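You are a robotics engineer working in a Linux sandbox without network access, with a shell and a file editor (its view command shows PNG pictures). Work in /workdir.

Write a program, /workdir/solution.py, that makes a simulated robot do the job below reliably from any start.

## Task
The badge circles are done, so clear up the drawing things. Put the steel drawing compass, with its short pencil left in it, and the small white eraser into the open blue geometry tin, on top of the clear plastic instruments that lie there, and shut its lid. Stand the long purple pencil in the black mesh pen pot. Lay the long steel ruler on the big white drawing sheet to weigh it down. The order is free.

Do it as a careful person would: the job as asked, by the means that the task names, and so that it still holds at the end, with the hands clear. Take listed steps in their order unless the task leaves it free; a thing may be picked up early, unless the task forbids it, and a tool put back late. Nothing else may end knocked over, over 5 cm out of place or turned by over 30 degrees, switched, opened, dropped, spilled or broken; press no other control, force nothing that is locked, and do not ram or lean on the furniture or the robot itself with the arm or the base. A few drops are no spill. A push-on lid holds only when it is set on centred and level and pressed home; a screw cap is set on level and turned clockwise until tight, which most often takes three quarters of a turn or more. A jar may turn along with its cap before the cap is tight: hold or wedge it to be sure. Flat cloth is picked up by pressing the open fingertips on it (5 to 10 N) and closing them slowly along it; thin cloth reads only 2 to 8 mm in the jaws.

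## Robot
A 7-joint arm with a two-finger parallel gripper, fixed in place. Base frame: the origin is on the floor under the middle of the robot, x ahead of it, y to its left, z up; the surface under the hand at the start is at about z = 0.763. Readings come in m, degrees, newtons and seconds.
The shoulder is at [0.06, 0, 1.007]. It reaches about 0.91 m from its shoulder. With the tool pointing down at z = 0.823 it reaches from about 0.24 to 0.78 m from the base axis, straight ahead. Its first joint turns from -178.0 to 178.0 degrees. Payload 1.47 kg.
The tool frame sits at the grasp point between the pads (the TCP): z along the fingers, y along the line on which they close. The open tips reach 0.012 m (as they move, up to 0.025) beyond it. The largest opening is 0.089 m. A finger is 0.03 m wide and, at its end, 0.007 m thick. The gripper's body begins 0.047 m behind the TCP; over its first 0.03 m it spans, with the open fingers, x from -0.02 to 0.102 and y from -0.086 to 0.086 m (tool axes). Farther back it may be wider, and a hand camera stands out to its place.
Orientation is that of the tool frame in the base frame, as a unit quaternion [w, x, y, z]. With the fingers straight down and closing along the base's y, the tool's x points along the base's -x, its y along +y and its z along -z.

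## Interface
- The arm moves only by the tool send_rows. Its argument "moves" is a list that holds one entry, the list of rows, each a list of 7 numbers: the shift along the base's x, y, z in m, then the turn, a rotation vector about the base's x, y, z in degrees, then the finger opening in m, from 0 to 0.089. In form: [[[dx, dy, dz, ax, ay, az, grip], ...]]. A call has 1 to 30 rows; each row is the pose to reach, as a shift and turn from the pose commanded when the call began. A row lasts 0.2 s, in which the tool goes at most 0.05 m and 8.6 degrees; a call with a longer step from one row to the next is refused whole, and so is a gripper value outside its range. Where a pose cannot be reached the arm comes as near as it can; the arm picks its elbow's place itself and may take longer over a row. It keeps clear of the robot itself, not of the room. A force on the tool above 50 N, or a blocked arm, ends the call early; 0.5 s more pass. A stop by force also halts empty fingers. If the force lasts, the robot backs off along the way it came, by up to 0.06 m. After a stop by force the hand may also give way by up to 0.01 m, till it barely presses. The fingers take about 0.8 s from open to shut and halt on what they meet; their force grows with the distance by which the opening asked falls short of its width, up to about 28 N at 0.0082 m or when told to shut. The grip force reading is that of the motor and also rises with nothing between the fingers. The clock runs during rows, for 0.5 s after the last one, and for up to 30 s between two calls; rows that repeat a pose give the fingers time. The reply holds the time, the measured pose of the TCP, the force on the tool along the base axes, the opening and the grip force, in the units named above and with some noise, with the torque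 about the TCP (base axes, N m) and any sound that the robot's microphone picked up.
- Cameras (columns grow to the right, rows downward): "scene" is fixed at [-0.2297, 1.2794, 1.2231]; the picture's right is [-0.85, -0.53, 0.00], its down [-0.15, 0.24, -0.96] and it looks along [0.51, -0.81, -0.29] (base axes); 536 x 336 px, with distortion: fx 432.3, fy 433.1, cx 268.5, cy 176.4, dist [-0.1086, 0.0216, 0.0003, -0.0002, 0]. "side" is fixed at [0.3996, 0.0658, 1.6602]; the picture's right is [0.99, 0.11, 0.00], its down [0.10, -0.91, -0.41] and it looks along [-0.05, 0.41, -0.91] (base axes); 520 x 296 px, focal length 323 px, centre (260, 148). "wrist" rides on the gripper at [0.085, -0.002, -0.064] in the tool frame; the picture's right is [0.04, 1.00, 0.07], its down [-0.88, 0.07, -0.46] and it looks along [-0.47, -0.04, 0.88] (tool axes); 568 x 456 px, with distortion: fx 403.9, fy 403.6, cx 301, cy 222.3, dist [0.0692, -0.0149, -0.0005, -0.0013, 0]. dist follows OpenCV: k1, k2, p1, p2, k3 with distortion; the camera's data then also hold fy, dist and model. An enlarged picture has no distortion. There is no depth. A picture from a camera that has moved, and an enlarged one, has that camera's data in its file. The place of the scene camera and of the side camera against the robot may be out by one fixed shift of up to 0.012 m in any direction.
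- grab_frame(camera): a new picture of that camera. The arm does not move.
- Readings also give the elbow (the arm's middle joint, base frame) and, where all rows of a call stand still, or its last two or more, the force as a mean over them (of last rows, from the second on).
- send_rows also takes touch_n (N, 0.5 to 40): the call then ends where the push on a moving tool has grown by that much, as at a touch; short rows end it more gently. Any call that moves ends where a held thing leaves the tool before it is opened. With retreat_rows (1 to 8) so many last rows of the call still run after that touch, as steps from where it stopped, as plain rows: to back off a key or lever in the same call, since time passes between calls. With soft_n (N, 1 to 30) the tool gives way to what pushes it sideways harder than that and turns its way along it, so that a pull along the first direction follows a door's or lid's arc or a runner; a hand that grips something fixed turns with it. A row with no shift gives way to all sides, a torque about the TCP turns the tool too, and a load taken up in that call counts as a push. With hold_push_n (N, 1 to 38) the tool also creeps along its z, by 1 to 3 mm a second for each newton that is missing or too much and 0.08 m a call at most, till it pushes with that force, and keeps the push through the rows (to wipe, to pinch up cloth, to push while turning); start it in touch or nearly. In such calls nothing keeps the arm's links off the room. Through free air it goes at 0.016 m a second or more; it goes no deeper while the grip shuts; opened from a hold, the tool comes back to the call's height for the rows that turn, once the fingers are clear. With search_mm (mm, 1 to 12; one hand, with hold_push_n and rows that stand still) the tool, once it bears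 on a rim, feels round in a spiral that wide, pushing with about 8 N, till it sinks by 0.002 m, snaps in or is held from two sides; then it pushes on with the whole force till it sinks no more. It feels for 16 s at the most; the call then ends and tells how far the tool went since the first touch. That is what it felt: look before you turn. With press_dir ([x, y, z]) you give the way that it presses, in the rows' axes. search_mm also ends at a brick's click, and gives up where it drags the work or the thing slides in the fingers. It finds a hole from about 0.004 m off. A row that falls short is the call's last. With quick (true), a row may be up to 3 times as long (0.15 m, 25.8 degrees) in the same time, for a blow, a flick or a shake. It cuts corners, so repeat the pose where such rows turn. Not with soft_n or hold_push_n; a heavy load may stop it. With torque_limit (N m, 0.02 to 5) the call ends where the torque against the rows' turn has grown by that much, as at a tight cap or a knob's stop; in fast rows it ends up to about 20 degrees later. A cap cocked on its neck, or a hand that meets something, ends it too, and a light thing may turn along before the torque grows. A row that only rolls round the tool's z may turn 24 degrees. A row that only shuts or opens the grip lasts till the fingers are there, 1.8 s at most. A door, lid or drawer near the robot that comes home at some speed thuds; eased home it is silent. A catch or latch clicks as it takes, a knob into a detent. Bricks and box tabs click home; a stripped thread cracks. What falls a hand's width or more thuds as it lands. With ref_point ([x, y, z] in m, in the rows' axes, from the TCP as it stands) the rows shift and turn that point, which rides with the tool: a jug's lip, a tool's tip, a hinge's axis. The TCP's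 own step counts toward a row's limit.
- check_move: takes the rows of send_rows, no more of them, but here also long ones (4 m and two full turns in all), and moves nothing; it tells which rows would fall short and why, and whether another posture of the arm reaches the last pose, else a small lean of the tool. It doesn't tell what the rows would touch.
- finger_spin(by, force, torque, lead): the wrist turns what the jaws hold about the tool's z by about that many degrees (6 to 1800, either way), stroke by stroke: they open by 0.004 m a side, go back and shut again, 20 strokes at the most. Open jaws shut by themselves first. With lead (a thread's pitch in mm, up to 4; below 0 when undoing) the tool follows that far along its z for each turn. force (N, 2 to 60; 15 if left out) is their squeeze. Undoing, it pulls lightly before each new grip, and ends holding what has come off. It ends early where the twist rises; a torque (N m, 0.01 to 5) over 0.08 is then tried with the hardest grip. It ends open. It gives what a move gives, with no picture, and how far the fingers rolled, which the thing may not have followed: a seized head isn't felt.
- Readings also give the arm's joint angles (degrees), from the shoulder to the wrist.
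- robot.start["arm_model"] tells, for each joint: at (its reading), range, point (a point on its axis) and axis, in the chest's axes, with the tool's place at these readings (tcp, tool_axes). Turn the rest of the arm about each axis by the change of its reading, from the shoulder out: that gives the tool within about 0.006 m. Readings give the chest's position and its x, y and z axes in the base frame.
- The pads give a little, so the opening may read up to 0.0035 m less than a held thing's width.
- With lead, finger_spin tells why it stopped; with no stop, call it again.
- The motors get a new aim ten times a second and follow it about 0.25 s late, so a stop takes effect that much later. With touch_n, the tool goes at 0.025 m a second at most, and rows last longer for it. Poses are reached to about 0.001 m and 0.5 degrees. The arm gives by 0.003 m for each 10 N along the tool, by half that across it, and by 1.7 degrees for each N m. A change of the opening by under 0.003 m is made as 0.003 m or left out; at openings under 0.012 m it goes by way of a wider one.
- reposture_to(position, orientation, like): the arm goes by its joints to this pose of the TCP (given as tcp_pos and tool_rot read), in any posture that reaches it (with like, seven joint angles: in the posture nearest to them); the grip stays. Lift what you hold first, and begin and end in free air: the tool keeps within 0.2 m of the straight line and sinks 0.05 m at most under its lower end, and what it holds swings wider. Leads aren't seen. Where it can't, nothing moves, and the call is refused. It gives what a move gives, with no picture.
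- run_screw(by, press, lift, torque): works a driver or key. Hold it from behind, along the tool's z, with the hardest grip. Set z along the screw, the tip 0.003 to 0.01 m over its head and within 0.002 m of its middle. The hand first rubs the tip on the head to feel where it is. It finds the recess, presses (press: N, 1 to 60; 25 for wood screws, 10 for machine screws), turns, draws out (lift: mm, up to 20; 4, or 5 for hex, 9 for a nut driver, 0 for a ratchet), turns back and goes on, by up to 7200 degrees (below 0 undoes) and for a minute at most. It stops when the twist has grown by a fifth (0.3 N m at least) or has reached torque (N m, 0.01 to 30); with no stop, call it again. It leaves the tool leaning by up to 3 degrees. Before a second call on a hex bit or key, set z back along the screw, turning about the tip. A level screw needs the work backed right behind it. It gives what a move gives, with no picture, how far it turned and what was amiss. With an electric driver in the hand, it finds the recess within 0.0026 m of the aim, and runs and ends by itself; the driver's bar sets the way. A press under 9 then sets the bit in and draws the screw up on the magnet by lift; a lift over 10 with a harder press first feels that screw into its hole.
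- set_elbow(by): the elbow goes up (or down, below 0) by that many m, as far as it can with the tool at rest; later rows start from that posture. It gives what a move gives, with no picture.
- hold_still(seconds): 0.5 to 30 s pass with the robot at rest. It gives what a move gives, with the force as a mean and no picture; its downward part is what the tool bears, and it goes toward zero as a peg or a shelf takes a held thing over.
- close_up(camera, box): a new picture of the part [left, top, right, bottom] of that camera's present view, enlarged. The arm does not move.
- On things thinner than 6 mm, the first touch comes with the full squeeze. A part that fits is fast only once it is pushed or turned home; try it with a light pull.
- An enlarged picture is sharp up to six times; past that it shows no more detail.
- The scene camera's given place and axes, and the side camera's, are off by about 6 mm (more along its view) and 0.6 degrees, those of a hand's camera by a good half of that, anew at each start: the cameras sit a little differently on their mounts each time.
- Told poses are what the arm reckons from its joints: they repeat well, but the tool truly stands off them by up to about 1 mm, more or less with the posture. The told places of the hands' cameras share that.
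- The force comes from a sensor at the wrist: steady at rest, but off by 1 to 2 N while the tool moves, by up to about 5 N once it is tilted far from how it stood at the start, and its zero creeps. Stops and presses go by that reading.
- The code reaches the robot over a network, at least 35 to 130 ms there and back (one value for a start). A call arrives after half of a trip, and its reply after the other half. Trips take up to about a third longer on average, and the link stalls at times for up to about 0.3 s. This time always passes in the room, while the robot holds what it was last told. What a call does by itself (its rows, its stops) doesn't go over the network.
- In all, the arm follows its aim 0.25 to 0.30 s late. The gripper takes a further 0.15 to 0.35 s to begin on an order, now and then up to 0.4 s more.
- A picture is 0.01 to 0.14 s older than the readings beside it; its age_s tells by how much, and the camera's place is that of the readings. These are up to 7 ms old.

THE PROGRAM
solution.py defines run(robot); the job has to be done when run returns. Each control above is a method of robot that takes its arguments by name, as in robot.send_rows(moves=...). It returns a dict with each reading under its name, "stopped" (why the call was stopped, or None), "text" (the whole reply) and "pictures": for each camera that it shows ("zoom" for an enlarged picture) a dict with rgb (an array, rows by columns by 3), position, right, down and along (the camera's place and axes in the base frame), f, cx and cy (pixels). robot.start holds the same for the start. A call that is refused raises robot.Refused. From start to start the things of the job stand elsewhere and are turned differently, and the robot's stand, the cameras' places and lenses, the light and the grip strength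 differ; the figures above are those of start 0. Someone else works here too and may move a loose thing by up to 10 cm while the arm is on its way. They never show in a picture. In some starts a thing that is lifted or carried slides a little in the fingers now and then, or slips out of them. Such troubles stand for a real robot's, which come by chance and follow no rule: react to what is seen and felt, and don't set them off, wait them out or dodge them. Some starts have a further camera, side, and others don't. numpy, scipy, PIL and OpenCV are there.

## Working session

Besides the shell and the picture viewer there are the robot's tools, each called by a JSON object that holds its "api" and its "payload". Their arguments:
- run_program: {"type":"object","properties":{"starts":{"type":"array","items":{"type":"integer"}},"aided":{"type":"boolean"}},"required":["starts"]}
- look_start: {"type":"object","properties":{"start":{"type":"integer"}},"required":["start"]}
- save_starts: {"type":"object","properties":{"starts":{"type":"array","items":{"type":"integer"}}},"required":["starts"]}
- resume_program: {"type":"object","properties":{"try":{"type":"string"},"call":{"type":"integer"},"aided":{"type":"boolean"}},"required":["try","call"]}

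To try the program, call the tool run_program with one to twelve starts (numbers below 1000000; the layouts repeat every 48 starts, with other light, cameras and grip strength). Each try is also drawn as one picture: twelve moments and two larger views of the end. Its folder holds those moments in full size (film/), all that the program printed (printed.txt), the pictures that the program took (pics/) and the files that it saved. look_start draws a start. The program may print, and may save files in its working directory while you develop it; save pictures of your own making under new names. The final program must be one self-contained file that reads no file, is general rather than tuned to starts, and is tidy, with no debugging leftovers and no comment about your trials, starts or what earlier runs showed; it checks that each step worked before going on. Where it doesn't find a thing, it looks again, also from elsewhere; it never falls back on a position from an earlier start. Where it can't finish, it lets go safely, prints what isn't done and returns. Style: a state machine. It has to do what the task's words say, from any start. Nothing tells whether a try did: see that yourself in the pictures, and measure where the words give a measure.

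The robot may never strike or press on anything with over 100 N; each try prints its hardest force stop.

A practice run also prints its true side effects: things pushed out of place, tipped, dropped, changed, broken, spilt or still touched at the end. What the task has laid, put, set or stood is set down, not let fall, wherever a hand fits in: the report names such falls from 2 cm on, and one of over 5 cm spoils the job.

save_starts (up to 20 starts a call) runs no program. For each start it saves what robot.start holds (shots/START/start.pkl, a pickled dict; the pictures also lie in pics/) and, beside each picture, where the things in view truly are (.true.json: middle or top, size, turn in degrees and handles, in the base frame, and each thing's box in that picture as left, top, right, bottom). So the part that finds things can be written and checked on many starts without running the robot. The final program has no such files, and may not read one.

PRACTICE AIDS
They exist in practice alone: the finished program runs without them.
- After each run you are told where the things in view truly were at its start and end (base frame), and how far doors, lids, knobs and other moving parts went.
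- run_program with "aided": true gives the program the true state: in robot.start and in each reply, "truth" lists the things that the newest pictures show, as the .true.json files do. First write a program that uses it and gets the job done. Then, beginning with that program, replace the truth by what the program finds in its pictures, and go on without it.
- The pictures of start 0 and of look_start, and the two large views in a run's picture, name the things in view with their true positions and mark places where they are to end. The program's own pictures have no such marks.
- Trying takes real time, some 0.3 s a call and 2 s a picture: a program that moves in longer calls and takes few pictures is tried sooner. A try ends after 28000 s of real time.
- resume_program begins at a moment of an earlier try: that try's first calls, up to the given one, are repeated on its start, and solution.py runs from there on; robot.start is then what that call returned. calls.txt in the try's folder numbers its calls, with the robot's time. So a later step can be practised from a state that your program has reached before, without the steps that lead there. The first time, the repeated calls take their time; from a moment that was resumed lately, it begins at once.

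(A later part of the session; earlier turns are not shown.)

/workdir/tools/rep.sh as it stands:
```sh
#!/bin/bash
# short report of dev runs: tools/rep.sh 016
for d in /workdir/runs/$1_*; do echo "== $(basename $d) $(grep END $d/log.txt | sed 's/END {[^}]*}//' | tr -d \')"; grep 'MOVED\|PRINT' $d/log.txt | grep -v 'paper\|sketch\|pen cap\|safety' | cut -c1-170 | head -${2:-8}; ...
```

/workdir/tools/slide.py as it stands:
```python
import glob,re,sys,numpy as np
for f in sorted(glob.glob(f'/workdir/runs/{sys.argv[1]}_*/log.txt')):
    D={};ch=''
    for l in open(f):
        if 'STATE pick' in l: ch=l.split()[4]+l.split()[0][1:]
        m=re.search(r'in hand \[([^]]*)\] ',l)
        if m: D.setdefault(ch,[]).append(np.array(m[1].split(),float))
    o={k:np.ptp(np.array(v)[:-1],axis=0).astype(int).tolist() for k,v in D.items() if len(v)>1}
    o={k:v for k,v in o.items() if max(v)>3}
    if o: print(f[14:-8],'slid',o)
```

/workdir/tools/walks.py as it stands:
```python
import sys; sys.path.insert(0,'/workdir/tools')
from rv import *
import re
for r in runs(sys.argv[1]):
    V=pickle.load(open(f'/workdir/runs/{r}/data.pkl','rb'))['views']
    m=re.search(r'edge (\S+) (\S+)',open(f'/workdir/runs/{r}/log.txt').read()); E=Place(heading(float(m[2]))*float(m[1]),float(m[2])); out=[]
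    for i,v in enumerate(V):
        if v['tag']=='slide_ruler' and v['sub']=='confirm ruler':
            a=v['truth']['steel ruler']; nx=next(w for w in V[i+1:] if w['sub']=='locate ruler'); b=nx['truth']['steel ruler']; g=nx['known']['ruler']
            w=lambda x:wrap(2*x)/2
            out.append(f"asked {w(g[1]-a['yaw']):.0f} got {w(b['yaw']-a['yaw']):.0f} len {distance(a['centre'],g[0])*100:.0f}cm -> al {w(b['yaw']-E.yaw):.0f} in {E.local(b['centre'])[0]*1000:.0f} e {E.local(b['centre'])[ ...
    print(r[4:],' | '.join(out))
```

{"api": "run_program", "payload": {"starts": [17,16,18,20,21,22,23,24,25,27], "aided": true}}

```text
start 17: the program ran to its end; ended at 413 s after 221 calls; force stops 0; side effects: none; picture: runs/018_start17/film.png
truly, at the start (base frame, m): drawing compass middle [0.585, 0.501, 0.766], turned -39.0 degrees; geometry tin inside top [0.538, 0.161, 0.763], turned 89.0 degrees; eraser middle [0.754, 0.395, 0.767], turned -83.0 degrees; geometry tin lid middle [0.483, 0.162, 0.83], turned to 100.0 degrees (shut 0.0, open 115.0); long pencil middle [0.371, 0.448, 0.765], turned 47.0 degrees; pen pot top [0.253, 0.542, 0.765], turned 35.0 degrees; steel ruler middle [0.265, 0.357, 0.761], turned 141.0 degrees; drawing sheet middle [0.411, 0.685, 0.761], its own corners [[0.231, 0.709, 0.761], [0.448, 0.507, 0.761], [0.591, 0.66, 0.761], [0.373, 0.863, 0.761]], 100% lying open; pen pot middle [0.253, 0.542, 0.81], turned 35.0 degrees
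truly, at the end (base frame, m): drawing compass middle [0.547, 0.144, 0.77], turned 17.0 degrees; geometry tin inside top [0.538, 0.161, 0.763], turned 89.0 degrees; eraser middle [0.541, 0.224, 0.77], turned -1.0 degrees; geometry tin lid middle [0.541, 0.161, 0.784], turned to -0.0 degrees (shut 0.0, open 115.0); long pencil middle [0.245, 0.552, 0.833], turned -40.0 degrees; pen pot top [0.253, 0.542, 0.765], turned 35.0 degrees; steel ruler middle [0.415, 0.699, 0.762], turned 163.0 degrees; drawing sheet middle [0.41, 0.682, 0.761], its own corners [[0.23, 0.701, 0.761], [0.453, 0.505, 0.761], [0.591, 0.663, 0.761], [0.368, 0.859, 0.761]], 100% lying open; pen pot middle [0.253, 0.542, 0.81], turned 35.0 degrees
truly, parts that move: geometry tin lid turns from 0 (shut) to 115 (open) degrees: 100 at the start, -0 to 110.6 on the way, -0 at the end; compass head turns from 0 (shut) to 48 (open) degrees: 11.8 at the start, 11.8 to 11.8 on the way, 11.8 at the end; compass needle leg turns from 6 (shut) to 90 (open) degrees: 23.6 at the start, 23.6 to 23.6 on the way, 23.6 at the end; compass clamp nut turns from 0 (shut) to 180 (open) degrees: 0 at the start, 0 to 0 on the way, 0 at the end; glue stick knob turns from 0 (shut) to 180 (open) degrees: -0 at the start, -0 to -0 on the way, -0 at the end

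start 16: the program ran to its end; ended at 451 s after 254 calls; force stops 0; side effects: none; picture: runs/018_start16/film.png
truly, at the start (base frame, m): drawing compass middle [0.536, 0.493, 0.762], turned -37.0 degrees; geometry tin inside top [0.489, 0.261, 0.758], turned -168.0 degrees; eraser middle [0.703, 0.378, 0.762], turned -178.0 degrees; geometry tin lid middle [0.499, 0.215, 0.826], turned to 91.3 degrees (shut 0.0, open 115.0); long pencil middle [0.334, 0.414, 0.76], turned -45.0 degrees; pen pot top [0.098, 0.571, 0.76], turned -42.0 degrees; steel ruler middle [0.102, 0.384, 0.757], turned -42.0 degrees; drawing sheet middle [0.351, 0.657, 0.756], its own corners [[0.17, 0.672, 0.756], [0.398, 0.481, 0.756], [0.533, 0.642, 0.756], [0.305, 0.833, 0.756]], 100% lying open; pen pot middle [0.098, 0.571, 0.805], turned -42.0 degrees; left table drawer middle [0.245, 0.51, 0.661], slid to 0.0 (shut 0.0, open 0.3)
truly, at the end (base frame, m): drawing compass middle [0.476, 0.256, 0.765], turned -60.0 degrees; geometry tin inside top [0.491, 0.262, 0.758], turned -168.0 degrees; eraser middle [0.553, 0.276, 0.766], turned -78.0 degrees; geometry tin lid middle [0.49, 0.265, 0.779], turned to -0.0 degrees (shut 0.0, open 115.0); long pencil middle [0.075, 0.58, 0.837], turned 155.0 degrees; pen pot top [0.097, 0.571, 0.76], turned -42.0 degrees; steel ruler middle [0.365, 0.661, 0.757], turned -70.0 degrees; drawing sheet middle [0.355, 0.658, 0.756], its own corners [[0.173, 0.666, 0.756], [0.408, 0.485, 0.756], [0.536, 0.651, 0.756], [0.301, 0.832, 0.756]], 100% lying open; pen pot middle [0.097, 0.571, 0.805], turned -42.0 degrees; left table drawer middle [0.245, 0.51, 0.661], slid to 0.0 (shut 0.0, open 0.3); paper offcut middle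 [0.101, 0.795, 0.756], its own corners [[0.061, 0.792, 0.756], [0.134, 0.775, 0.756], [0.14, 0.798, 0.756], [0.067, 0.815, 0.756]], 100% lying open
truly, parts that move: geometry tin lid turns from 0 (shut) to 115 (open) degrees: 91.3 at the start, -0 to 110.6 on the way, -0 at the end; left table drawer slides from 0 (shut) to 300 (open) mm: 0 at the start, 0 to 0 on the way, 0 at the end; compass head turns from 0 (shut) to 48 (open) degrees: 11.8 at the start, 11.8 to 11.8 on the way, 11.8 at the end; compass needle leg turns from 6 (shut) to 90 (open) degrees: 23.6 at the start, 23.6 to 23.6 on the way, 23.6 at the end; compass clamp nut turns from 0 (shut) to 180 (open) degrees: 0 at the start, 0 to 0 on the way, 0 at the end; glue stick knob turns from 0 (shut) to 180 (open) degrees: -0 at the start, -0 to -0 on the way, -0 at the end

start 18: the program ran to its end; ended at 444 s after 247 calls; force stops 0; side effects: none; picture: runs/018_start18/film.png
truly, at the start (base frame, m): drawing compass middle [0.628, 0.428, 0.774], turned -64.0 degrees; geometry tin inside top [0.582, 0.252, 0.77], turned 93.0 degrees; eraser middle [0.809, 0.265, 0.774], turned -22.0 degrees; geometry tin lid middle [0.53, 0.25, 0.838], turned to 96.4 degrees (shut 0.0, open 115.0); long pencil middle [0.464, 0.375, 0.772], turned 41.0 degrees; pen pot top [0.283, 0.523, 0.772], turned 130.0 degrees; steel ruler middle [0.433, 0.173, 0.769], turned 122.0 degrees; drawing sheet middle [0.487, 0.641, 0.768], its own corners [[0.312, 0.692, 0.768], [0.496, 0.459, 0.768], [0.661, 0.589, 0.768], [0.477, 0.822, 0.768]], 100% lying open; protractor middle [0.584, 0.213, 0.771], turned 95.0 degrees; geometry tin middle [0.582, 0.252, 0.779], turned 93.0 degrees;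 set square middle [0.58, 0.305, 0.771], turned 93.0 degrees
truly, at the end (base frame, m): geometry tin inside top [0.591, 0.254, 0.77], turned 89.0 degrees; eraser middle [0.593, 0.317, 0.777], turned -1.0 degrees; geometry tin lid middle [0.594, 0.254, 0.791], turned to -0.0 degrees (shut 0.0, open 115.0); long pencil middle [0.276, 0.534, 0.839], turned -46.0 degrees; pen pot top [0.283, 0.523, 0.772], turned 130.0 degrees; steel ruler middle [0.504, 0.645, 0.769], turned 97.0 degrees; drawing sheet middle [0.489, 0.643, 0.768], its own corners [[0.317, 0.701, 0.768], [0.492, 0.461, 0.768], [0.661, 0.585, 0.768], [0.487, 0.825, 0.769]], 100% lying open; pen pot middle [0.283, 0.523, 0.817], turned 130.0 degrees; left table drawer middle [0.352, 0.518, 0.673], slid to 0.0 (shut 0.0, open 0.3)
truly, parts that move: geometry tin lid turns from 0 (shut) to 115 (open) degrees: 96.4 at the start, -0 to 110.8 on the way, -0 at the end; right table drawer slides from 0 (shut) to 300 (open) mm: 0 at the start, 0 to 0 on the way, 0 at the end; compass head turns from 0 (shut) to 48 (open) degrees: 11.8 at the start, 11.8 to 11.8 on the way, 11.8 at the end; compass needle leg turns from 6 (shut) to 90 (open) degrees: 23.6 at the start, 23.6 to 23.6 on the way, 23.6 at the end; compass clamp nut turns from 0 (shut) to 180 (open) degrees: 0 at the start, 0 to 0 on the way, 0 at the end; silver safety pin point turns from 0 (shut) to 28 (open) degrees: 0 at the start, 0 to 0 on the way, 0 at the end; left table drawer slides from 0 (shut) to 300 (open) mm: 0 at the start, 0 to 0 on the way, 0 at the end

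start 20: the program ran to its end; ended at 1600 s after 992 calls; force stops 0; side effects: none; picture: runs/018_start20/film.png
truly, at the start (base frame, m): drawing compass middle [0.58, 0.4, 0.767], turned -62.0 degrees; geometry tin inside top [0.531, 0.182, 0.764], turned 137.0 degrees; eraser middle [0.777, 0.293, 0.768], turned 173.0 degrees; geometry tin lid middle [0.499, 0.148, 0.832], turned to 91.1 degrees (shut 0.0, open 115.0); long pencil middle [0.422, 0.338, 0.765], turned 26.0 degrees; pen pot top [0.226, 0.397, 0.766], turned -42.0 degrees; steel ruler middle [0.415, 0.151, 0.762], turned 143.0 degrees; drawing sheet middle [0.435, 0.609, 0.762], its own corners [[0.259, 0.653, 0.762], [0.453, 0.428, 0.762], [0.612, 0.565, 0.762], [0.418, 0.79, 0.762]], 100% lying open; geometry tin middle [0.531, 0.182, 0.773], turned 137.0 degrees; protractor middle [0.56, 0.155, 0.764], turned 139.0 degrees; set square middle [0.493, 0.219, 0.764], turned 137.0 degrees
truly, at the end (base frame, m): drawing compass middle [0.519, 0.192, 0.77], turned -115.0 degrees; geometry tin inside top [0.532, 0.183, 0.764], turned 137.0 degrees; eraser middle [0.58, 0.14, 0.771], turned -133.0 degrees; geometry tin lid middle [0.535, 0.185, 0.784], turned to -0.0 degrees (shut 0.0, open 115.0); long pencil middle [0.422, 0.338, 0.765], turned 26.0 degrees; pen pot top [0.226, 0.397, 0.766], turned -42.0 degrees; steel ruler middle [0.444, 0.627, 0.762], turned 164.0 degrees; drawing sheet middle [0.436, 0.608, 0.762], its own corners [[0.26, 0.655, 0.762], [0.45, 0.427, 0.762], [0.612, 0.562, 0.762], [0.421, 0.79, 0.762]], 100% lying open; pen pot middle [0.226, 0.397, 0.811], turned -42.0 degrees
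truly, parts that move: geometry tin lid turns from 0 (shut) to 115 (open) degrees: 91.1 at the start, -0 to 111.1 on the way, -0 at the end; compass head turns from 0 (shut) to 48 (open) degrees: 11.8 at the start, 11.8 to 11.8 on the way, 11.8 at the end; compass needle leg turns from 6 (shut) to 90 (open) degrees: 23.6 at the start, 23.6 to 23.6 on the way, 23.6 at the end; compass clamp nut turns from 0 (shut) to 180 (open) degrees: 0 at the start, 0 to 0 on the way, 0 at the end; glue stick knob turns from 0 (shut) to 180 (open) degrees: -0 at the start, -0 to -0 on the way, -0 at the end; stapler arm turns from 0 (shut) to 6 (open) degrees: -0 at the start, -0 to -0 on the way, -0 at the end; silver safety pin point turns from 0 (shut) to 28 (open) degrees: 0 at the start, 0 to 0 on the way, 0 at the end; left table drawer slides from 0 (shut) to 300 (open) mm: 0 at the start, 0 to 0 on the way, 0 at the end
[264 look_in_pot] pencil: the arm did not get there: out of reach
[341 look_in_pot] pencil: the arm did not get there: out of reach
[418 look_in_pot] pencil: the arm did not get there: out of reach
[502 look_in_pot] pencil: the pot is not to be seen
[586 look_in_pot] pencil: the pot is not to be seen
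[667 look_in_pot] pencil: the arm did not get there: out of reach
[745 look_in_pot] pencil: the arm did not get there: out of reach
[829 look_in_pot] pencil: the pot is not to be seen
[906 look_in_pot] pencil: the arm did not get there: out of reach
[990 look_in_pot] pencil: the pot is not to be seen
[992 withdraw] Not done: the long pencil is not in the pen pot.

start 21: the program ran to its end; ended at 457 s after 258 calls; force stops 0; side effects: none; picture: runs/018_start21/film.png
truly, at the start (base frame, m): drawing compass middle [0.53, 0.429, 0.774], turned -63.0 degrees; geometry tin inside top [0.492, 0.199, 0.77], turned 154.0 degrees; eraser middle [0.634, 0.322, 0.774], turned 176.0 degrees; geometry tin lid middle [0.466, 0.147, 0.837], turned to 105.0 degrees (shut 0.0, open 115.0); long pencil middle [0.335, 0.329, 0.772], turned -102.0 degrees; pen pot top [0.063, 0.554, 0.772], turned 85.0 degrees; steel ruler middle [0.233, 0.254, 0.769], turned -47.0 degrees; drawing sheet middle [0.367, 0.61, 0.769], its own corners [[0.189, 0.646, 0.769], [0.393, 0.43, 0.769], [0.545, 0.575, 0.769], [0.341, 0.79, 0.769]], 100% lying open; geometry tin middle [0.492, 0.199, 0.779], turned 154.0 degrees; set square middle [0.445, 0.223, 0.771], turned 154.0 degrees; protractor middle [0.527, 0.182, 0.771], turned 156.0 degrees; compass head middle [0.491, 0.436, 0.774], turned to 11.8 degrees (shut 0.0, open 48.0); short pencil middle [0.547, 0.423, 0.774], turned 12.0 degrees
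truly, at the end (base frame, m): drawing compass middle [0.476, 0.205, 0.777], turned -99.0 degrees; geometry tin inside top [0.492, 0.2, 0.77], turned 154.0 degrees; eraser middle [0.549, 0.174, 0.778], turned -116.0 degrees; geometry tin lid middle [0.493, 0.203, 0.791], turned to -0.0 degrees (shut 0.0, open 115.0); long pencil middle [0.05, 0.56, 0.842], turned 160.0 degrees; pen pot top [0.063, 0.554, 0.772], turned 85.0 degrees; steel ruler middle [0.379, 0.612, 0.769], turned -75.0 degrees; drawing sheet middle [0.363, 0.61, 0.769], its own corners [[0.185, 0.65, 0.769], [0.383, 0.429, 0.769], [0.54, 0.569, 0.769], [0.342, 0.79, 0.769]], 100% lying open; pen pot middle [0.063, 0.554, 0.817], turned 85.0 degrees; paper offcut middle [0.134, 0.776, 0.769], its own corners [[0.094, 0.778, 0.769], [0.165, 0.752, 0.769], [0.173, 0.774, 0.769], [0.103, 0.8, 0.769]], 100% lying open
truly, parts that move: geometry tin lid turns from 0 (shut) to 115 (open) degrees: 105 at the start, -0 to 110.1 on the way, -0 at the end; compass head turns from 0 (shut) to 48 (open) degrees: 11.8 at the start, 11.8 to 11.8 on the way, 11.8 at the end; compass clamp nut turns from 0 (shut) to 180 (open) degrees: 0 at the start, 0 to 0 on the way, 0 at the end; compass needle leg turns from 6 (shut) to 90 (open) degrees: 23.6 at the start, 23.6 to 23.6 on the way, 23.6 at the end; glue stick knob turns from 0 (shut) to 180 (open) degrees: -0 at the start, -0 to -0 on the way, -0 at the end

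start 22: the program ran to its end; ended at 462 s after 251 calls; force stops 0; side effects: none; picture: runs/018_start22/film.png
truly, at the start (base frame, m): drawing compass middle [0.519, 0.507, 0.769], turned -58.0 degrees; geometry tin inside top [0.55, 0.222, 0.766], turned 126.0 degrees; eraser middle [0.729, 0.37, 0.77], turned 46.0 degrees; geometry tin lid middle [0.509, 0.193, 0.834], turned to 94.3 degrees (shut 0.0, open 115.0); long pencil middle [0.337, 0.398, 0.768], turned -98.0 degrees; pen pot top [0.029, 0.539, 0.768], turned 47.0 degrees; steel ruler middle [0.268, 0.311, 0.764], turned -38.0 degrees; drawing sheet middle [0.356, 0.691, 0.764], its own corners [[0.175, 0.709, 0.764], [0.399, 0.514, 0.764], [0.537, 0.673, 0.764], [0.312, 0.867, 0.764]], 100% lying open; geometry tin middle [0.55, 0.222, 0.775], turned 126.0 degrees; set square middle [0.519, 0.265, 0.767], turned 126.0 degrees; protractor middle [0.573, 0.191, 0.767], turned 128.0 degrees; short pencil middle [0.536, 0.503, 0.77], turned 17.0 degrees; compass head middle [0.479, 0.51, 0.77], turned to 11.8 degrees (shut 0.0, open 48.0); compass clamp nut middle [0.554, 0.499, 0.77], turned to 0.0 degrees (shut 0.0, open 180.0)
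truly, at the end (base frame, m): geometry tin inside top [0.55, 0.223, 0.766], turned 126.0 degrees; eraser middle [0.588, 0.172, 0.773], turned 36.0 degrees; geometry tin lid middle [0.553, 0.224, 0.787], turned to -0.0 degrees (shut 0.0, open 115.0); long pencil middle [0.014, 0.542, 0.838], turned 164.0 degrees; pen pot top [0.029, 0.539, 0.768], turned 47.0 degrees; steel ruler middle [0.37, 0.694, 0.765], turned -69.0 degrees; drawing sheet middle [0.352, 0.689, 0.764], its own corners [[0.171, 0.711, 0.764], [0.391, 0.512, 0.764], [0.532, 0.668, 0.764], [0.312, 0.867, 0.764]], 100% lying open; pen pot middle [0.029, 0.539, 0.813], turned 47.0 degrees
truly, parts that move: geometry tin lid turns from 0 (shut) to 115 (open) degrees: 94.3 at the start, -0 to 110.9 on the way, -0 at the end; compass head turns from 0 (shut) to 48 (open) degrees: 11.8 at the start, 11.8 to 11.8 on the way, 11.8 at the end; compass clamp nut turns from 0 (shut) to 180 (open) degrees: 0 at the start, 0 to 0 on the way, 0 at the end; compass needle leg turns from 6 (shut) to 90 (open) degrees: 23.6 at the start, 23.6 to 23.6 on the way, 23.6 at the end; stapler arm turns from 0 (shut) to 6 (open) degrees: -0 at the start, -0 to -0 on the way, -0 at the end

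start 23: the program ran to its end; ended at 389 s after 203 calls; force stops 0; side effects: none; picture: runs/018_start23/film.png
truly, at the start (base frame, m): drawing compass middle [0.656, 0.408, 0.762], turned -68.0 degrees; geometry tin inside top [0.532, 0.207, 0.758], turned 107.0 degrees; eraser middle [0.764, 0.188, 0.762], turned 71.0 degrees; geometry tin lid middle [0.468, 0.187, 0.822], turned to 114.6 degrees (shut 0.0, open 115.0); long pencil middle [0.428, 0.32, 0.76], turned -111.0 degrees; pen pot top [0.351, 0.479, 0.76], turned -37.0 degrees; steel ruler middle [0.333, 0.264, 0.757], turned -55.0 degrees; drawing sheet middle [0.527, 0.596, 0.756], its own corners [[0.353, 0.648, 0.756], [0.536, 0.414, 0.756], [0.701, 0.544, 0.756], [0.518, 0.778, 0.756]], 100% lying open; geometry tin middle [0.532, 0.207, 0.767], turned 107.0 degrees; set square middle [0.516, 0.258, 0.759], turned 107.0 degrees; protractor middle [0.544, 0.17, 0.759], turned 109.0 degrees; pen pot middle [0.351, 0.479, 0.805], turned -37.0 degrees; compass head middle [0.617, 0.419, 0.762], turned to 11.8 degrees (shut 0.0, open 48.0); short pencil middle [0.672, 0.401, 0.762], turned 7.0 degrees; compass needle leg middle [0.655, 0.43, 0.76], turned to 23.6 degrees (shut 6.0, open 90.0)
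truly, at the end (base frame, m): drawing compass middle [0.546, 0.193, 0.765], turned 36.0 degrees; geometry tin inside top [0.533, 0.208, 0.758], turned 107.0 degrees; eraser middle [0.515, 0.269, 0.765], turned 17.0 degrees; geometry tin lid middle [0.536, 0.209, 0.779], turned to -0.0 degrees (shut 0.0, open 115.0); long pencil middle [0.335, 0.497, 0.837], turned 129.0 degrees; pen pot top [0.351, 0.479, 0.76], turned -37.0 degrees; steel ruler middle [0.537, 0.596, 0.757], turned -79.0 degrees; drawing sheet middle [0.527, 0.596, 0.756], its own corners [[0.354, 0.651, 0.756], [0.534, 0.414, 0.756], [0.701, 0.541, 0.756], [0.521, 0.778, 0.756]], 100% lying open; pen pot middle [0.351, 0.479, 0.805], turned -37.0 degrees; left table drawer middle [0.392, 0.474, 0.661], slid to 0.0 (shut 0.0, open 0.3); set square middle [0.517, 0.259, 0.759], turned 108.0 degrees; geometry tin middle [0.533, 0.208, 0.767], turned 107.0 degrees; short pencil middle [0.549, 0.211, 0.765], turned 111.0 degrees; protractor middle [0.545, 0.171, 0.759], turned 109.0 degrees
truly, parts that move: geometry tin lid turns from 0 (shut) to 115 (open) degrees: 114.6 at the start, -0 to 114.6 on the way, -0 at the end; compass head turns from 0 (shut) to 48 (open) degrees: 11.8 at the start, 11.8 to 11.8 on the way, 11.8 at the end; compass needle leg turns from 6 (shut) to 90 (open) degrees: 23.6 at the start, 23.6 to 23.6 on the way, 23.6 at the end; left table drawer slides from 0 (shut) to 300 (open) mm: 0 at the start, 0 to 0 on the way, 0 at the end; compass clamp nut turns from 0 (shut) to 180 (open) degrees: 0 at the start, 0 to 0 on the way, 0 at the end; right table drawer slides from 0 (shut) to 300 (open) mm: 0 at the start, 0 to 0 on the way, 0 at the end

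start 24: the program ran to its end; ended at 452 s after 238 calls; force stops 0; side effects: none; picture: runs/018_start24/film.png
truly, at the start (base frame, m): drawing compass middle [0.51, 0.492, 0.767], turned -28.0 degrees; geometry tin inside top [0.468, 0.174, 0.764], turned 81.0 degrees; eraser middle [0.603, 0.293, 0.768], turned 0.0 degrees; geometry tin lid middle [0.404, 0.184, 0.828], turned to 111.3 degrees (shut 0.0, open 115.0); long pencil middle [0.343, 0.341, 0.765], turned -28.0 degrees; pen pot top [-0.014, 0.648, 0.766], turned 50.0 degrees; steel ruler middle [0.078, 0.485, 0.762], turned -35.0 degrees; drawing sheet middle [0.342, 0.687, 0.762], its own corners [[0.162, 0.714, 0.762], [0.377, 0.509, 0.762], [0.522, 0.66, 0.762], [0.307, 0.865, 0.762]], 100% lying open; protractor middle [0.462, 0.136, 0.764], turned 83.0 degrees; geometry tin middle [0.468, 0.174, 0.773], turned 81.0 degrees; set square middle [0.476, 0.226, 0.764], turned 81.0 degrees
truly, at the end (base frame, m): drawing compass middle [0.474, 0.157, 0.77], turned 9.0 degrees; geometry tin inside top [0.468, 0.174, 0.764], turned 81.0 degrees; eraser middle [0.48, 0.238, 0.771], turned -9.0 degrees; geometry tin lid middle [0.472, 0.174, 0.784], turned to -0.0 degrees (shut 0.0, open 115.0); long pencil middle [-0.025, 0.649, 0.833], turned -10.0 degrees; pen pot top [-0.013, 0.648, 0.766], turned 50.0 degrees; steel ruler middle [0.356, 0.69, 0.763], turned -74.0 degrees; drawing sheet middle [0.338, 0.687, 0.762], its own corners [[0.159, 0.721, 0.762], [0.365, 0.507, 0.762], [0.517, 0.653, 0.762], [0.311, 0.867, 0.762]], 100% lying open; pen pot middle [-0.013, 0.648, 0.811], turned 50.0 degrees; paper offcut middle [0.101, 0.841, 0.762], its own corners [[0.061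, 0.84, 0.762], [0.133, 0.818, 0.762], [0.14, 0.841, 0.762], [0.068, 0.863, 0.762]], 100% lying open
truly, parts that move: geometry tin lid turns from 0 (shut) to 115 (open) degrees: 111.3 at the start, -0 to 111.3 on the way, -0 at the end; compass head turns from 0 (shut) to 48 (open) degrees: 11.8 at the start, 11.8 to 11.8 on the way, 11.8 at the end; compass needle leg turns from 6 (shut) to 90 (open) degrees: 23.6 at the start, 23.6 to 23.6 on the way, 23.6 at the end; compass clamp nut turns from 0 (shut) to 180 (open) degrees: 0 at the start, 0 to 0 on the way, 0 at the end; left table drawer slides from 0 (shut) to 300 (open) mm: 0 at the start, 0 to 0 on the way, 0 at the end

start 25: the program ran to its end; ended at 211 s after 135 calls; force stops 0; side effects: none; picture: runs/018_start25/film.png
truly, at the start (base frame, m): drawing compass middle [0.591, 0.425, 0.762], turned -30.0 degrees; geometry tin inside top [0.519, 0.257, 0.758], turned 119.0 degrees; eraser middle [0.771, 0.265, 0.762], turned 97.0 degrees; geometry tin lid middle [0.473, 0.232, 0.826], turned to 97.4 degrees (shut 0.0, open 115.0); long pencil middle [0.381, 0.342, 0.76], turned 58.0 degrees; pen pot top [0.19, 0.526, 0.76], turned 91.0 degrees; steel ruler middle [0.232, 0.362, 0.757], turned 129.0 degrees; drawing sheet middle [0.445, 0.632, 0.756], its own corners [[0.268, 0.675, 0.756], [0.464, 0.451, 0.756], [0.622, 0.59, 0.756], [0.426, 0.813, 0.756]], 100% lying open; pen pot middle [0.19, 0.526, 0.805], turned 91.0 degrees; set square middle [0.494, 0.303, 0.759], turned 119.0 degrees; geometry tin middle [0.519, 0.257, 0.767], turned 119.0 degrees; left table drawer middle [0.317, 0.503, 0.661], slid to 0.0 (shut 0.0, open 0.3); compass head middle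 [0.554, 0.409, 0.762], turned to 11.8 degrees (shut 0.0, open 48.0)
truly, at the end (base frame, m): drawing compass middle [0.535, 0.247, 0.765], turned 47.0 degrees; geometry tin inside top [0.519, 0.257, 0.758], turned 119.0 degrees; eraser middle [0.771, 0.265, 0.762], turned 97.0 degrees; geometry tin lid middle [0.464, 0.226, 0.823], turned to 110.6 degrees (shut 0.0, open 115.0); long pencil middle [0.381, 0.342, 0.76], turned 58.0 degrees; pen pot top [0.19, 0.526, 0.76], turned 91.0 degrees; steel ruler middle [0.232, 0.362, 0.757], turned 129.0 degrees; drawing sheet middle [0.445, 0.632, 0.756], its own corners [[0.268, 0.675, 0.756], [0.464, 0.451, 0.756], [0.622, 0.59, 0.756], [0.426, 0.813, 0.756]], 100% lying open; glue cap middle [0.862, 0.401, 0.834], turned -7.0 degrees; sketch pen middle [0.756, 0.515, 0.761], turned 45.0 degrees; pen cap middle [0.796, 0.475, 0.761], turned 45.0 degrees; glue stick middle [0.862, 0.401, 0.799], turned -7.0 degrees; pen cap middle [0.817, 0.489, 0.761], turned 40.0 degrees; sketch pen middle [0.78, 0.532, 0.761], turned 40.0 degrees; compass clamp nut middle [0.533, 0.283, 0.765], turned to 0.0 degrees (shut 0.0, open 180.0); short pencil middle [0.535, 0.265, 0.765], turned 122.0 degrees
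truly, parts that move: geometry tin lid turns from 0 (shut) to 115 (open) degrees: 97.4 at the start, 97.4 to 110.6 on the way, 110.6 at the end; left table drawer slides from 0 (shut) to 300 (open) mm: 0 at the start, 0 to 0 on the way, 0 at the end; compass head turns from 0 (shut) to 48 (open) degrees: 11.8 at the start, 11.8 to 11.8 on the way, 11.8 at the end; right table drawer slides from 0 (shut) to 300 (open) mm: 0 at the start, 0 to 0 on the way, 0 at the end; compass needle leg turns from 6 (shut) to 90 (open) degrees: 23.6 at the start, 23.6 to 23.6 on the way, 23.6 at the end; compass clamp nut turns from 0 (shut) to 180 (open) degrees: 0 at the start, 0 to 0 on the way, 0 at the end; glue stick knob turns from 0 (shut) to 180 (open) degrees: -0 at the start, -0 to -0 on the way, -0 at the end
[75 pick_eraser] eraser: the arm did not get there: out of reach
[77 make_room] eraser: the arm did not get there: out of reach
[79 make_room] eraser: the arm did not get there: out of reach
[81 make_room] eraser: the arm did not get there: out of reach
[83 make_room] eraser: the arm did not get there: out of reach
[85 make_room] eraser: the arm did not get there: out of reach
[87 make_room] eraser: the arm did not get there: out of reach
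[89 make_room] eraser: the arm did not get there: out of reach
[91 make_room] eraser: the arm did not get there: out of reach
[93 make_room] eraser: the arm did not get there: out of reach
[95 look_at_sheet] ruler: the arm did not get there: out of reach
[97 look_at_sheet] ruler: the arm did not get there: out of reach
[99 look_at_sheet] ruler: the arm did not get there: out of reach
[101 look_at_sheet] ruler: the arm did not get there: out of reach
[103 look_at_sheet] ruler: the arm did not get there: out of reach
[105 look_at_sheet] ruler: the arm did not get there: out of reach
[107 look_at_sheet] ruler: the arm did not get there: out of reach
[109 look_at_sheet] ruler: the arm did not get there: out of reach
[111 look_at_sheet] ruler: the arm did not get there: out of reach
[113 look_at_sheet] ruler: the arm did not get there: out of reach
[115 look_in_pot] pencil: the arm did not get there: out of reach
[117 look_in_pot] pencil: the arm did not get there: out of reach
[119 look_in_pot] pencil: the arm did not get there: out of reach
[121 look_in_pot] pencil: the arm did not get there: out of reach
[123 look_in_pot] pencil: the arm did not get there: out of reach
[125 look_in_pot] pencil: the arm did not get there: out of reach
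[127 look_in_pot] pencil: the arm did not get there: out of reach
[129 look_in_pot] pencil: the arm did not get there: out of reach
[131 look_in_pot] pencil: the arm did not get there: out of reach
[133 look_in_pot] pencil: the arm did not get there: out of reach
[135 withdraw] Not done: the eraser is not in the tin.
[135 withdraw] Not done: the tin's lid is not shut.
[135 withdraw] Not done: the ruler is not on the drawing sheet.
[135 withdraw] Not done: the long pencil is not in the pen pot.

start 27: the program ran to its end; ended at 487 s after 263 calls; force stops 0; side effects: none; picture: runs/018_start27/film.png
truly, at the start (base frame, m): drawing compass middle [0.456, 0.475, 0.759], turned -45.0 degrees; geometry tin inside top [0.465, 0.194, 0.755], turned 104.0 degrees; eraser middle [0.608, 0.264, 0.759], turned -172.0 degrees; geometry tin lid middle [0.421, 0.183, 0.824], turned to 89.0 degrees (shut 0.0, open 115.0); long pencil middle [0.313, 0.366, 0.757], turned -178.0 degrees; pen pot top [0.166, 0.477, 0.757], turned -87.0 degrees; steel ruler middle [0.217, 0.28, 0.754], turned -37.0 degrees; drawing sheet middle [0.281, 0.658, 0.754], its own corners [[0.1, 0.675, 0.754], [0.326, 0.482, 0.754], [0.462, 0.642, 0.754], [0.236, 0.835, 0.754]], 100% lying open; protractor middle [0.474, 0.156, 0.756], turned 106.0 degrees; geometry tin middle [0.465, 0.194, 0.764], turned 104.0 degrees; set square middle [0.452, 0.245, 0.756], turned 104.0 degrees
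truly, at the end (base frame, m): drawing compass middle [0.477, 0.18, 0.762], turned 32.0 degrees; geometry tin inside top [0.465, 0.194, 0.755], turned 104.0 degrees; eraser middle [0.451, 0.255, 0.763], turned -166.0 degrees; geometry tin lid middle [0.468, 0.195, 0.776], turned to -0.0 degrees (shut 0.0, open 115.0); long pencil middle [0.146, 0.49, 0.834], turned 147.0 degrees; pen pot top [0.166, 0.477, 0.757], turned -87.0 degrees; steel ruler middle [0.295, 0.662, 0.754], turned -67.0 degrees; drawing sheet middle [0.274, 0.657, 0.754], its own corners [[0.094, 0.677, 0.754], [0.315, 0.479, 0.754], [0.455, 0.636, 0.754], [0.234, 0.834, 0.754]], 100% lying open; pen pot middle [0.166, 0.477, 0.802], turned -87.0 degrees; left table drawer middle [0.173, 0.512, 0.659], slid to 0.0 (shut 0.0, open 0.3)
truly, parts that move: geometry tin lid turns from 0 (shut) to 115 (open) degrees: 89 at the start, -0 to 110.8 on the way, -0 at the end; left table drawer slides from 0 (shut) to 300 (open) mm: 0 at the start, 0 to 0 on the way, 0 at the end; compass head turns from 0 (shut) to 48 (open) degrees: 11.8 at the start, 11.8 to 11.8 on the way, 11.8 at the end; compass needle leg turns from 6 (shut) to 90 (open) degrees: 23.6 at the start, 23.6 to 23.6 on the way, 23.6 at the end; right table drawer slides from 0 (shut) to 300 (open) mm: 0 at the start, 0 to 0 on the way, 0 at the end; compass clamp nut turns from 0 (shut) to 180 (open) degrees: 0 at the start, 0 to 0 on the way, 0 at the end
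```

```bash
cd /workdir; tools/rep.sh 018 4; python3 tools/slide.py 018; python3 tools/walks.py '018*'; for d in runs/018_*; do sed -n '/STATE lay_ruler/,/STATE choose/p' $d/log.txt | grep ' 2.5 ' | cut -c1-130; done
```

```text
== 018_start16 [254 451s]  {survey: 1, compass: 2, eraser: 2, lid: 1, ruler: 4, pencil: 2} real 518 cpu 40
[201 354s] MOVED steel ruler [0.007 0.    0.   ] now [0.174, 0.351, 0.757] tcp [0.1645, 0.2677, 0.7676] last seen at call 200
== 018_start17 [221 413s]  {survey: 1, compass: 2, eraser: 2, lid: 1, ruler: 3, pencil: 2} real 524 cpu 38
[180 337s] MOVED steel ruler [ 0.001  0.004 -0.009] now [0.415, 0.699, 0.762] tcp [0.3367, 0.707, 0.7916] last seen at call 179
== 018_start18 [247 444s]  {survey: 1, compass: 2, eraser: 2, lid: 1, ruler: 4, pencil: 2} real 520 cpu 40
[195 352s] MOVED steel ruler [ 0.006 -0.001  0.   ] now [0.457, 0.135, 0.769] tcp [0.4278, 0.0557, 0.78] last seen at call 194
[198 355s] MOVED steel ruler [ 0.005 -0.001  0.006] now [0.47, 0.132, 0.775] tcp [0.4283, 0.0552, 0.7846] last seen at call 197
[201 360s] MOVED drawing compass [0.007 0.001 0.   ] now [0.599, 0.236, 0.777] tcp [0.5011, 0.5591, 0.8315] last seen at call 200
[201 360s] MOVED eraser [0.013 0.001 0.   ] now [0.593, 0.317, 0.777] tcp [0.5011, 0.5591, 0.8315] last seen at call 200
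== 018_start20 [992 1600s]  {survey: 1, compass: 2, eraser: 2, lid: 1, ruler: 3, pencil: 10} real 1377 cpu 89
[169 329s] MOVED steel ruler [0.001 0.004 0.005] now [0.459, 0.071, 0.767] tcp [0.3557, 0.0687, 0.7766] last seen at call 168
[264 478s] PRINT pencil: the arm did not get there: out of reach
[341 602s] PRINT pencil: the arm did not get there: out of reach
[418 724s] PRINT pencil: the arm did not get there: out of reach
== 018_start21 [258 457s]  {survey: 1, compass: 2, eraser: 2, lid: 1, ruler: 4, pencil: 2} real 538 cpu 41
[218 380s] MOVED steel ruler [ 0.002  0.    -0.01 ] now [0.379, 0.612, 0.769] tcp [0.3883, 0.5384, 0.7991] last seen at call 217
== 018_start22 [251 462s]  {survey: 1, compass: 2, eraser: 2, lid: 1, ruler: 4, pencil: 2} real 524 cpu 41
== 018_start23 [203 389s]  {survey: 1, compass: 2, eraser: 2, lid: 1, ruler: 3, pencil: 2} real 457 cpu 38
[165 316s] MOVED steel ruler [ 0.    -0.001 -0.009] now [0.537, 0.596, 0.757] tcp [0.5437, 0.5134, 0.7881] last seen at call 164
== 018_start24 [238 452s]  {survey: 1, compass: 2, eraser: 2, lid: 1, ruler: 4, pencil: 2} real 525 cpu 40
[198 371s] MOVED steel ruler [ 0.002  0.    -0.008] now [0.356, 0.69, 0.763] tcp [0.3757, 0.5864, 0.7933] last seen at call 197
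== 018_start25 [135 211s]  {survey: 1, compass: 2, eraser: 10, ruler: 10, pencil: 10} real 245 cpu 41
[75 141s] PRINT eraser: the arm did not get there: out of reach
[77 144s] PRINT eraser: the arm did not get there: out of reach
[79 146s] PRINT eraser: the arm did not get there: out of reach
[81 148s] PRINT eraser: the arm did not get there: out of reach
== 018_start27 [263 487s]  {survey: 1, compass: 2, eraser: 2, lid: 1, ruler: 4, pencil: 2} real 574 cpu 41
[223 408s] MOVED steel ruler [ 0.004  0.001 -0.009] now [0.295, 0.662, 0.754] tcp [0.3097, 0.5894, 0.7844] last seen at call 222
018_start16 slid {'ruler194': [1, 0, 5]}
018_start18 slid {'ruler188': [1, 1, 9]}
start16 asked -56 got -27 len 7cm -> al 59 in 35 e 9 | asked -29 got -21 len 0cm -> al 38 in 33 e 9
start17 asked 58 got 50 len 4cm -> al -38 in 27 e -0
start18 asked -52 got -21 len 4cm -> al 61 in 34 e -18 | asked -31 got -26 len 0cm -> al 35 in 35 e -18
start20 asked 34 got 28 len 11cm -> al -51 in 29 e -27
start21 asked -58 got -49 len 14cm -> al 39 in 31 e 15 | asked -9 got -8 len 0cm -> al 31 in 32 e 15
start22 asked -61 got -52 len 1cm -> al 39 in 29 e 0 | asked -9 got -8 len 0cm -> al 31 in 31 e -0
start23 asked -56 got -49 len 2cm -> al 37 in 33 e -3
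start24 asked -52 got -30 len 4cm -> al 67 in 27 e 24 | asked -22 got -16 len 1cm -> al 51 in 30 e 24
start25 
start27 asked -62 got -53 len 20cm -> al 39 in 29 e 21 | asked -9 got -8 len 0cm -> al 31 in 30 e 21
[211 370s]    . send_rows 30 2.5 [0.3839, 0.5813, 0.8032] w 0.0008 f [-0.2, 0.1, -0.6] [-0.05, -0.03, 0.01] in hand [82. -0. 28.] 
[177 334s]    . send_rows 30 2.5 [0.3367, 0.7071, 0.7865] w 0.0007 f [0.0, -0.3, 0.5] [0.03, 0.04, 0.0] in hand [78. -0.  8.] q [6
[205 370s]    . send_rows 30 2.5 [0.5025, 0.5596, 0.8125] w 0.0009 f [-0.1, -0.4, 0.2] [0.01, -0.01, 0.01] in hand [84. -0. 32.] q
[176 344s]    . send_rows 30 2.5 [0.3427, 0.6439, 0.8065] w 0.0008 f [0.1, 0.0, 0.6] [0.01, 0.08, 0.0] in hand [101.  -1.  29.] q 
[215 378s]    . send_rows 30 2.5 [0.3893, 0.5381, 0.7944] w 0.0008 f [-0.8, -0.2, 0.1] [-0.02, -0.07, -0.02] in hand [75.  0.  7.]
[208 381s]    . send_rows 30 2.5 [0.384, 0.6212, 0.7895] w 0.0008 f [0.2, 0.3, 0.4] [-0.1, 0.0, 0.01] in hand [75. -1.  9.] q [62,
[162 314s]    . send_rows 30 2.5 [0.5438, 0.5135, 0.7846] w 0.0008 f [0.3, 0.3, 0.6] [-0.15, 0.03, 0.0] in hand [83. -2. 11.] q [4
[195 368s]    . send_rows 30 2.5 [0.3757, 0.5865, 0.7879] w 0.0008 f [0.0, 0.0, 0.7] [-0.09, 0.01, -0.05] in hand [105.  -1.   9.]
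[220 405s]    . send_rows 30 2.5 [0.3103, 0.5893, 0.7795] w 0.0008 f [0.1, -0.9, 1.2] [0.1, -0.01, 0.03] in hand [75. -0.  9.] q [
```

```bash
cd /workdir && wc -l src/*.py && ls runs | tail -30
```

```text
  153 src/a_base.py
  389 src/b_vision.py
  116 src/c_arm.py
  288 src/d_desk.py
  417 src/e_job.py
 1363 total
015_start0
015_start2
016_start1
016_start14
016_start19
016_start26
016_start4
016_start6
016_start8
016_start9
017_start10
017_start11
017_start12
017_start13
017_start15
017_start17
017_start26
017_start3
017_start5
017_start7
018_start16
018_start17
018_start18
018_start20
018_start21
018_start22
018_start23
018_start24
018_start25
018_start27
```

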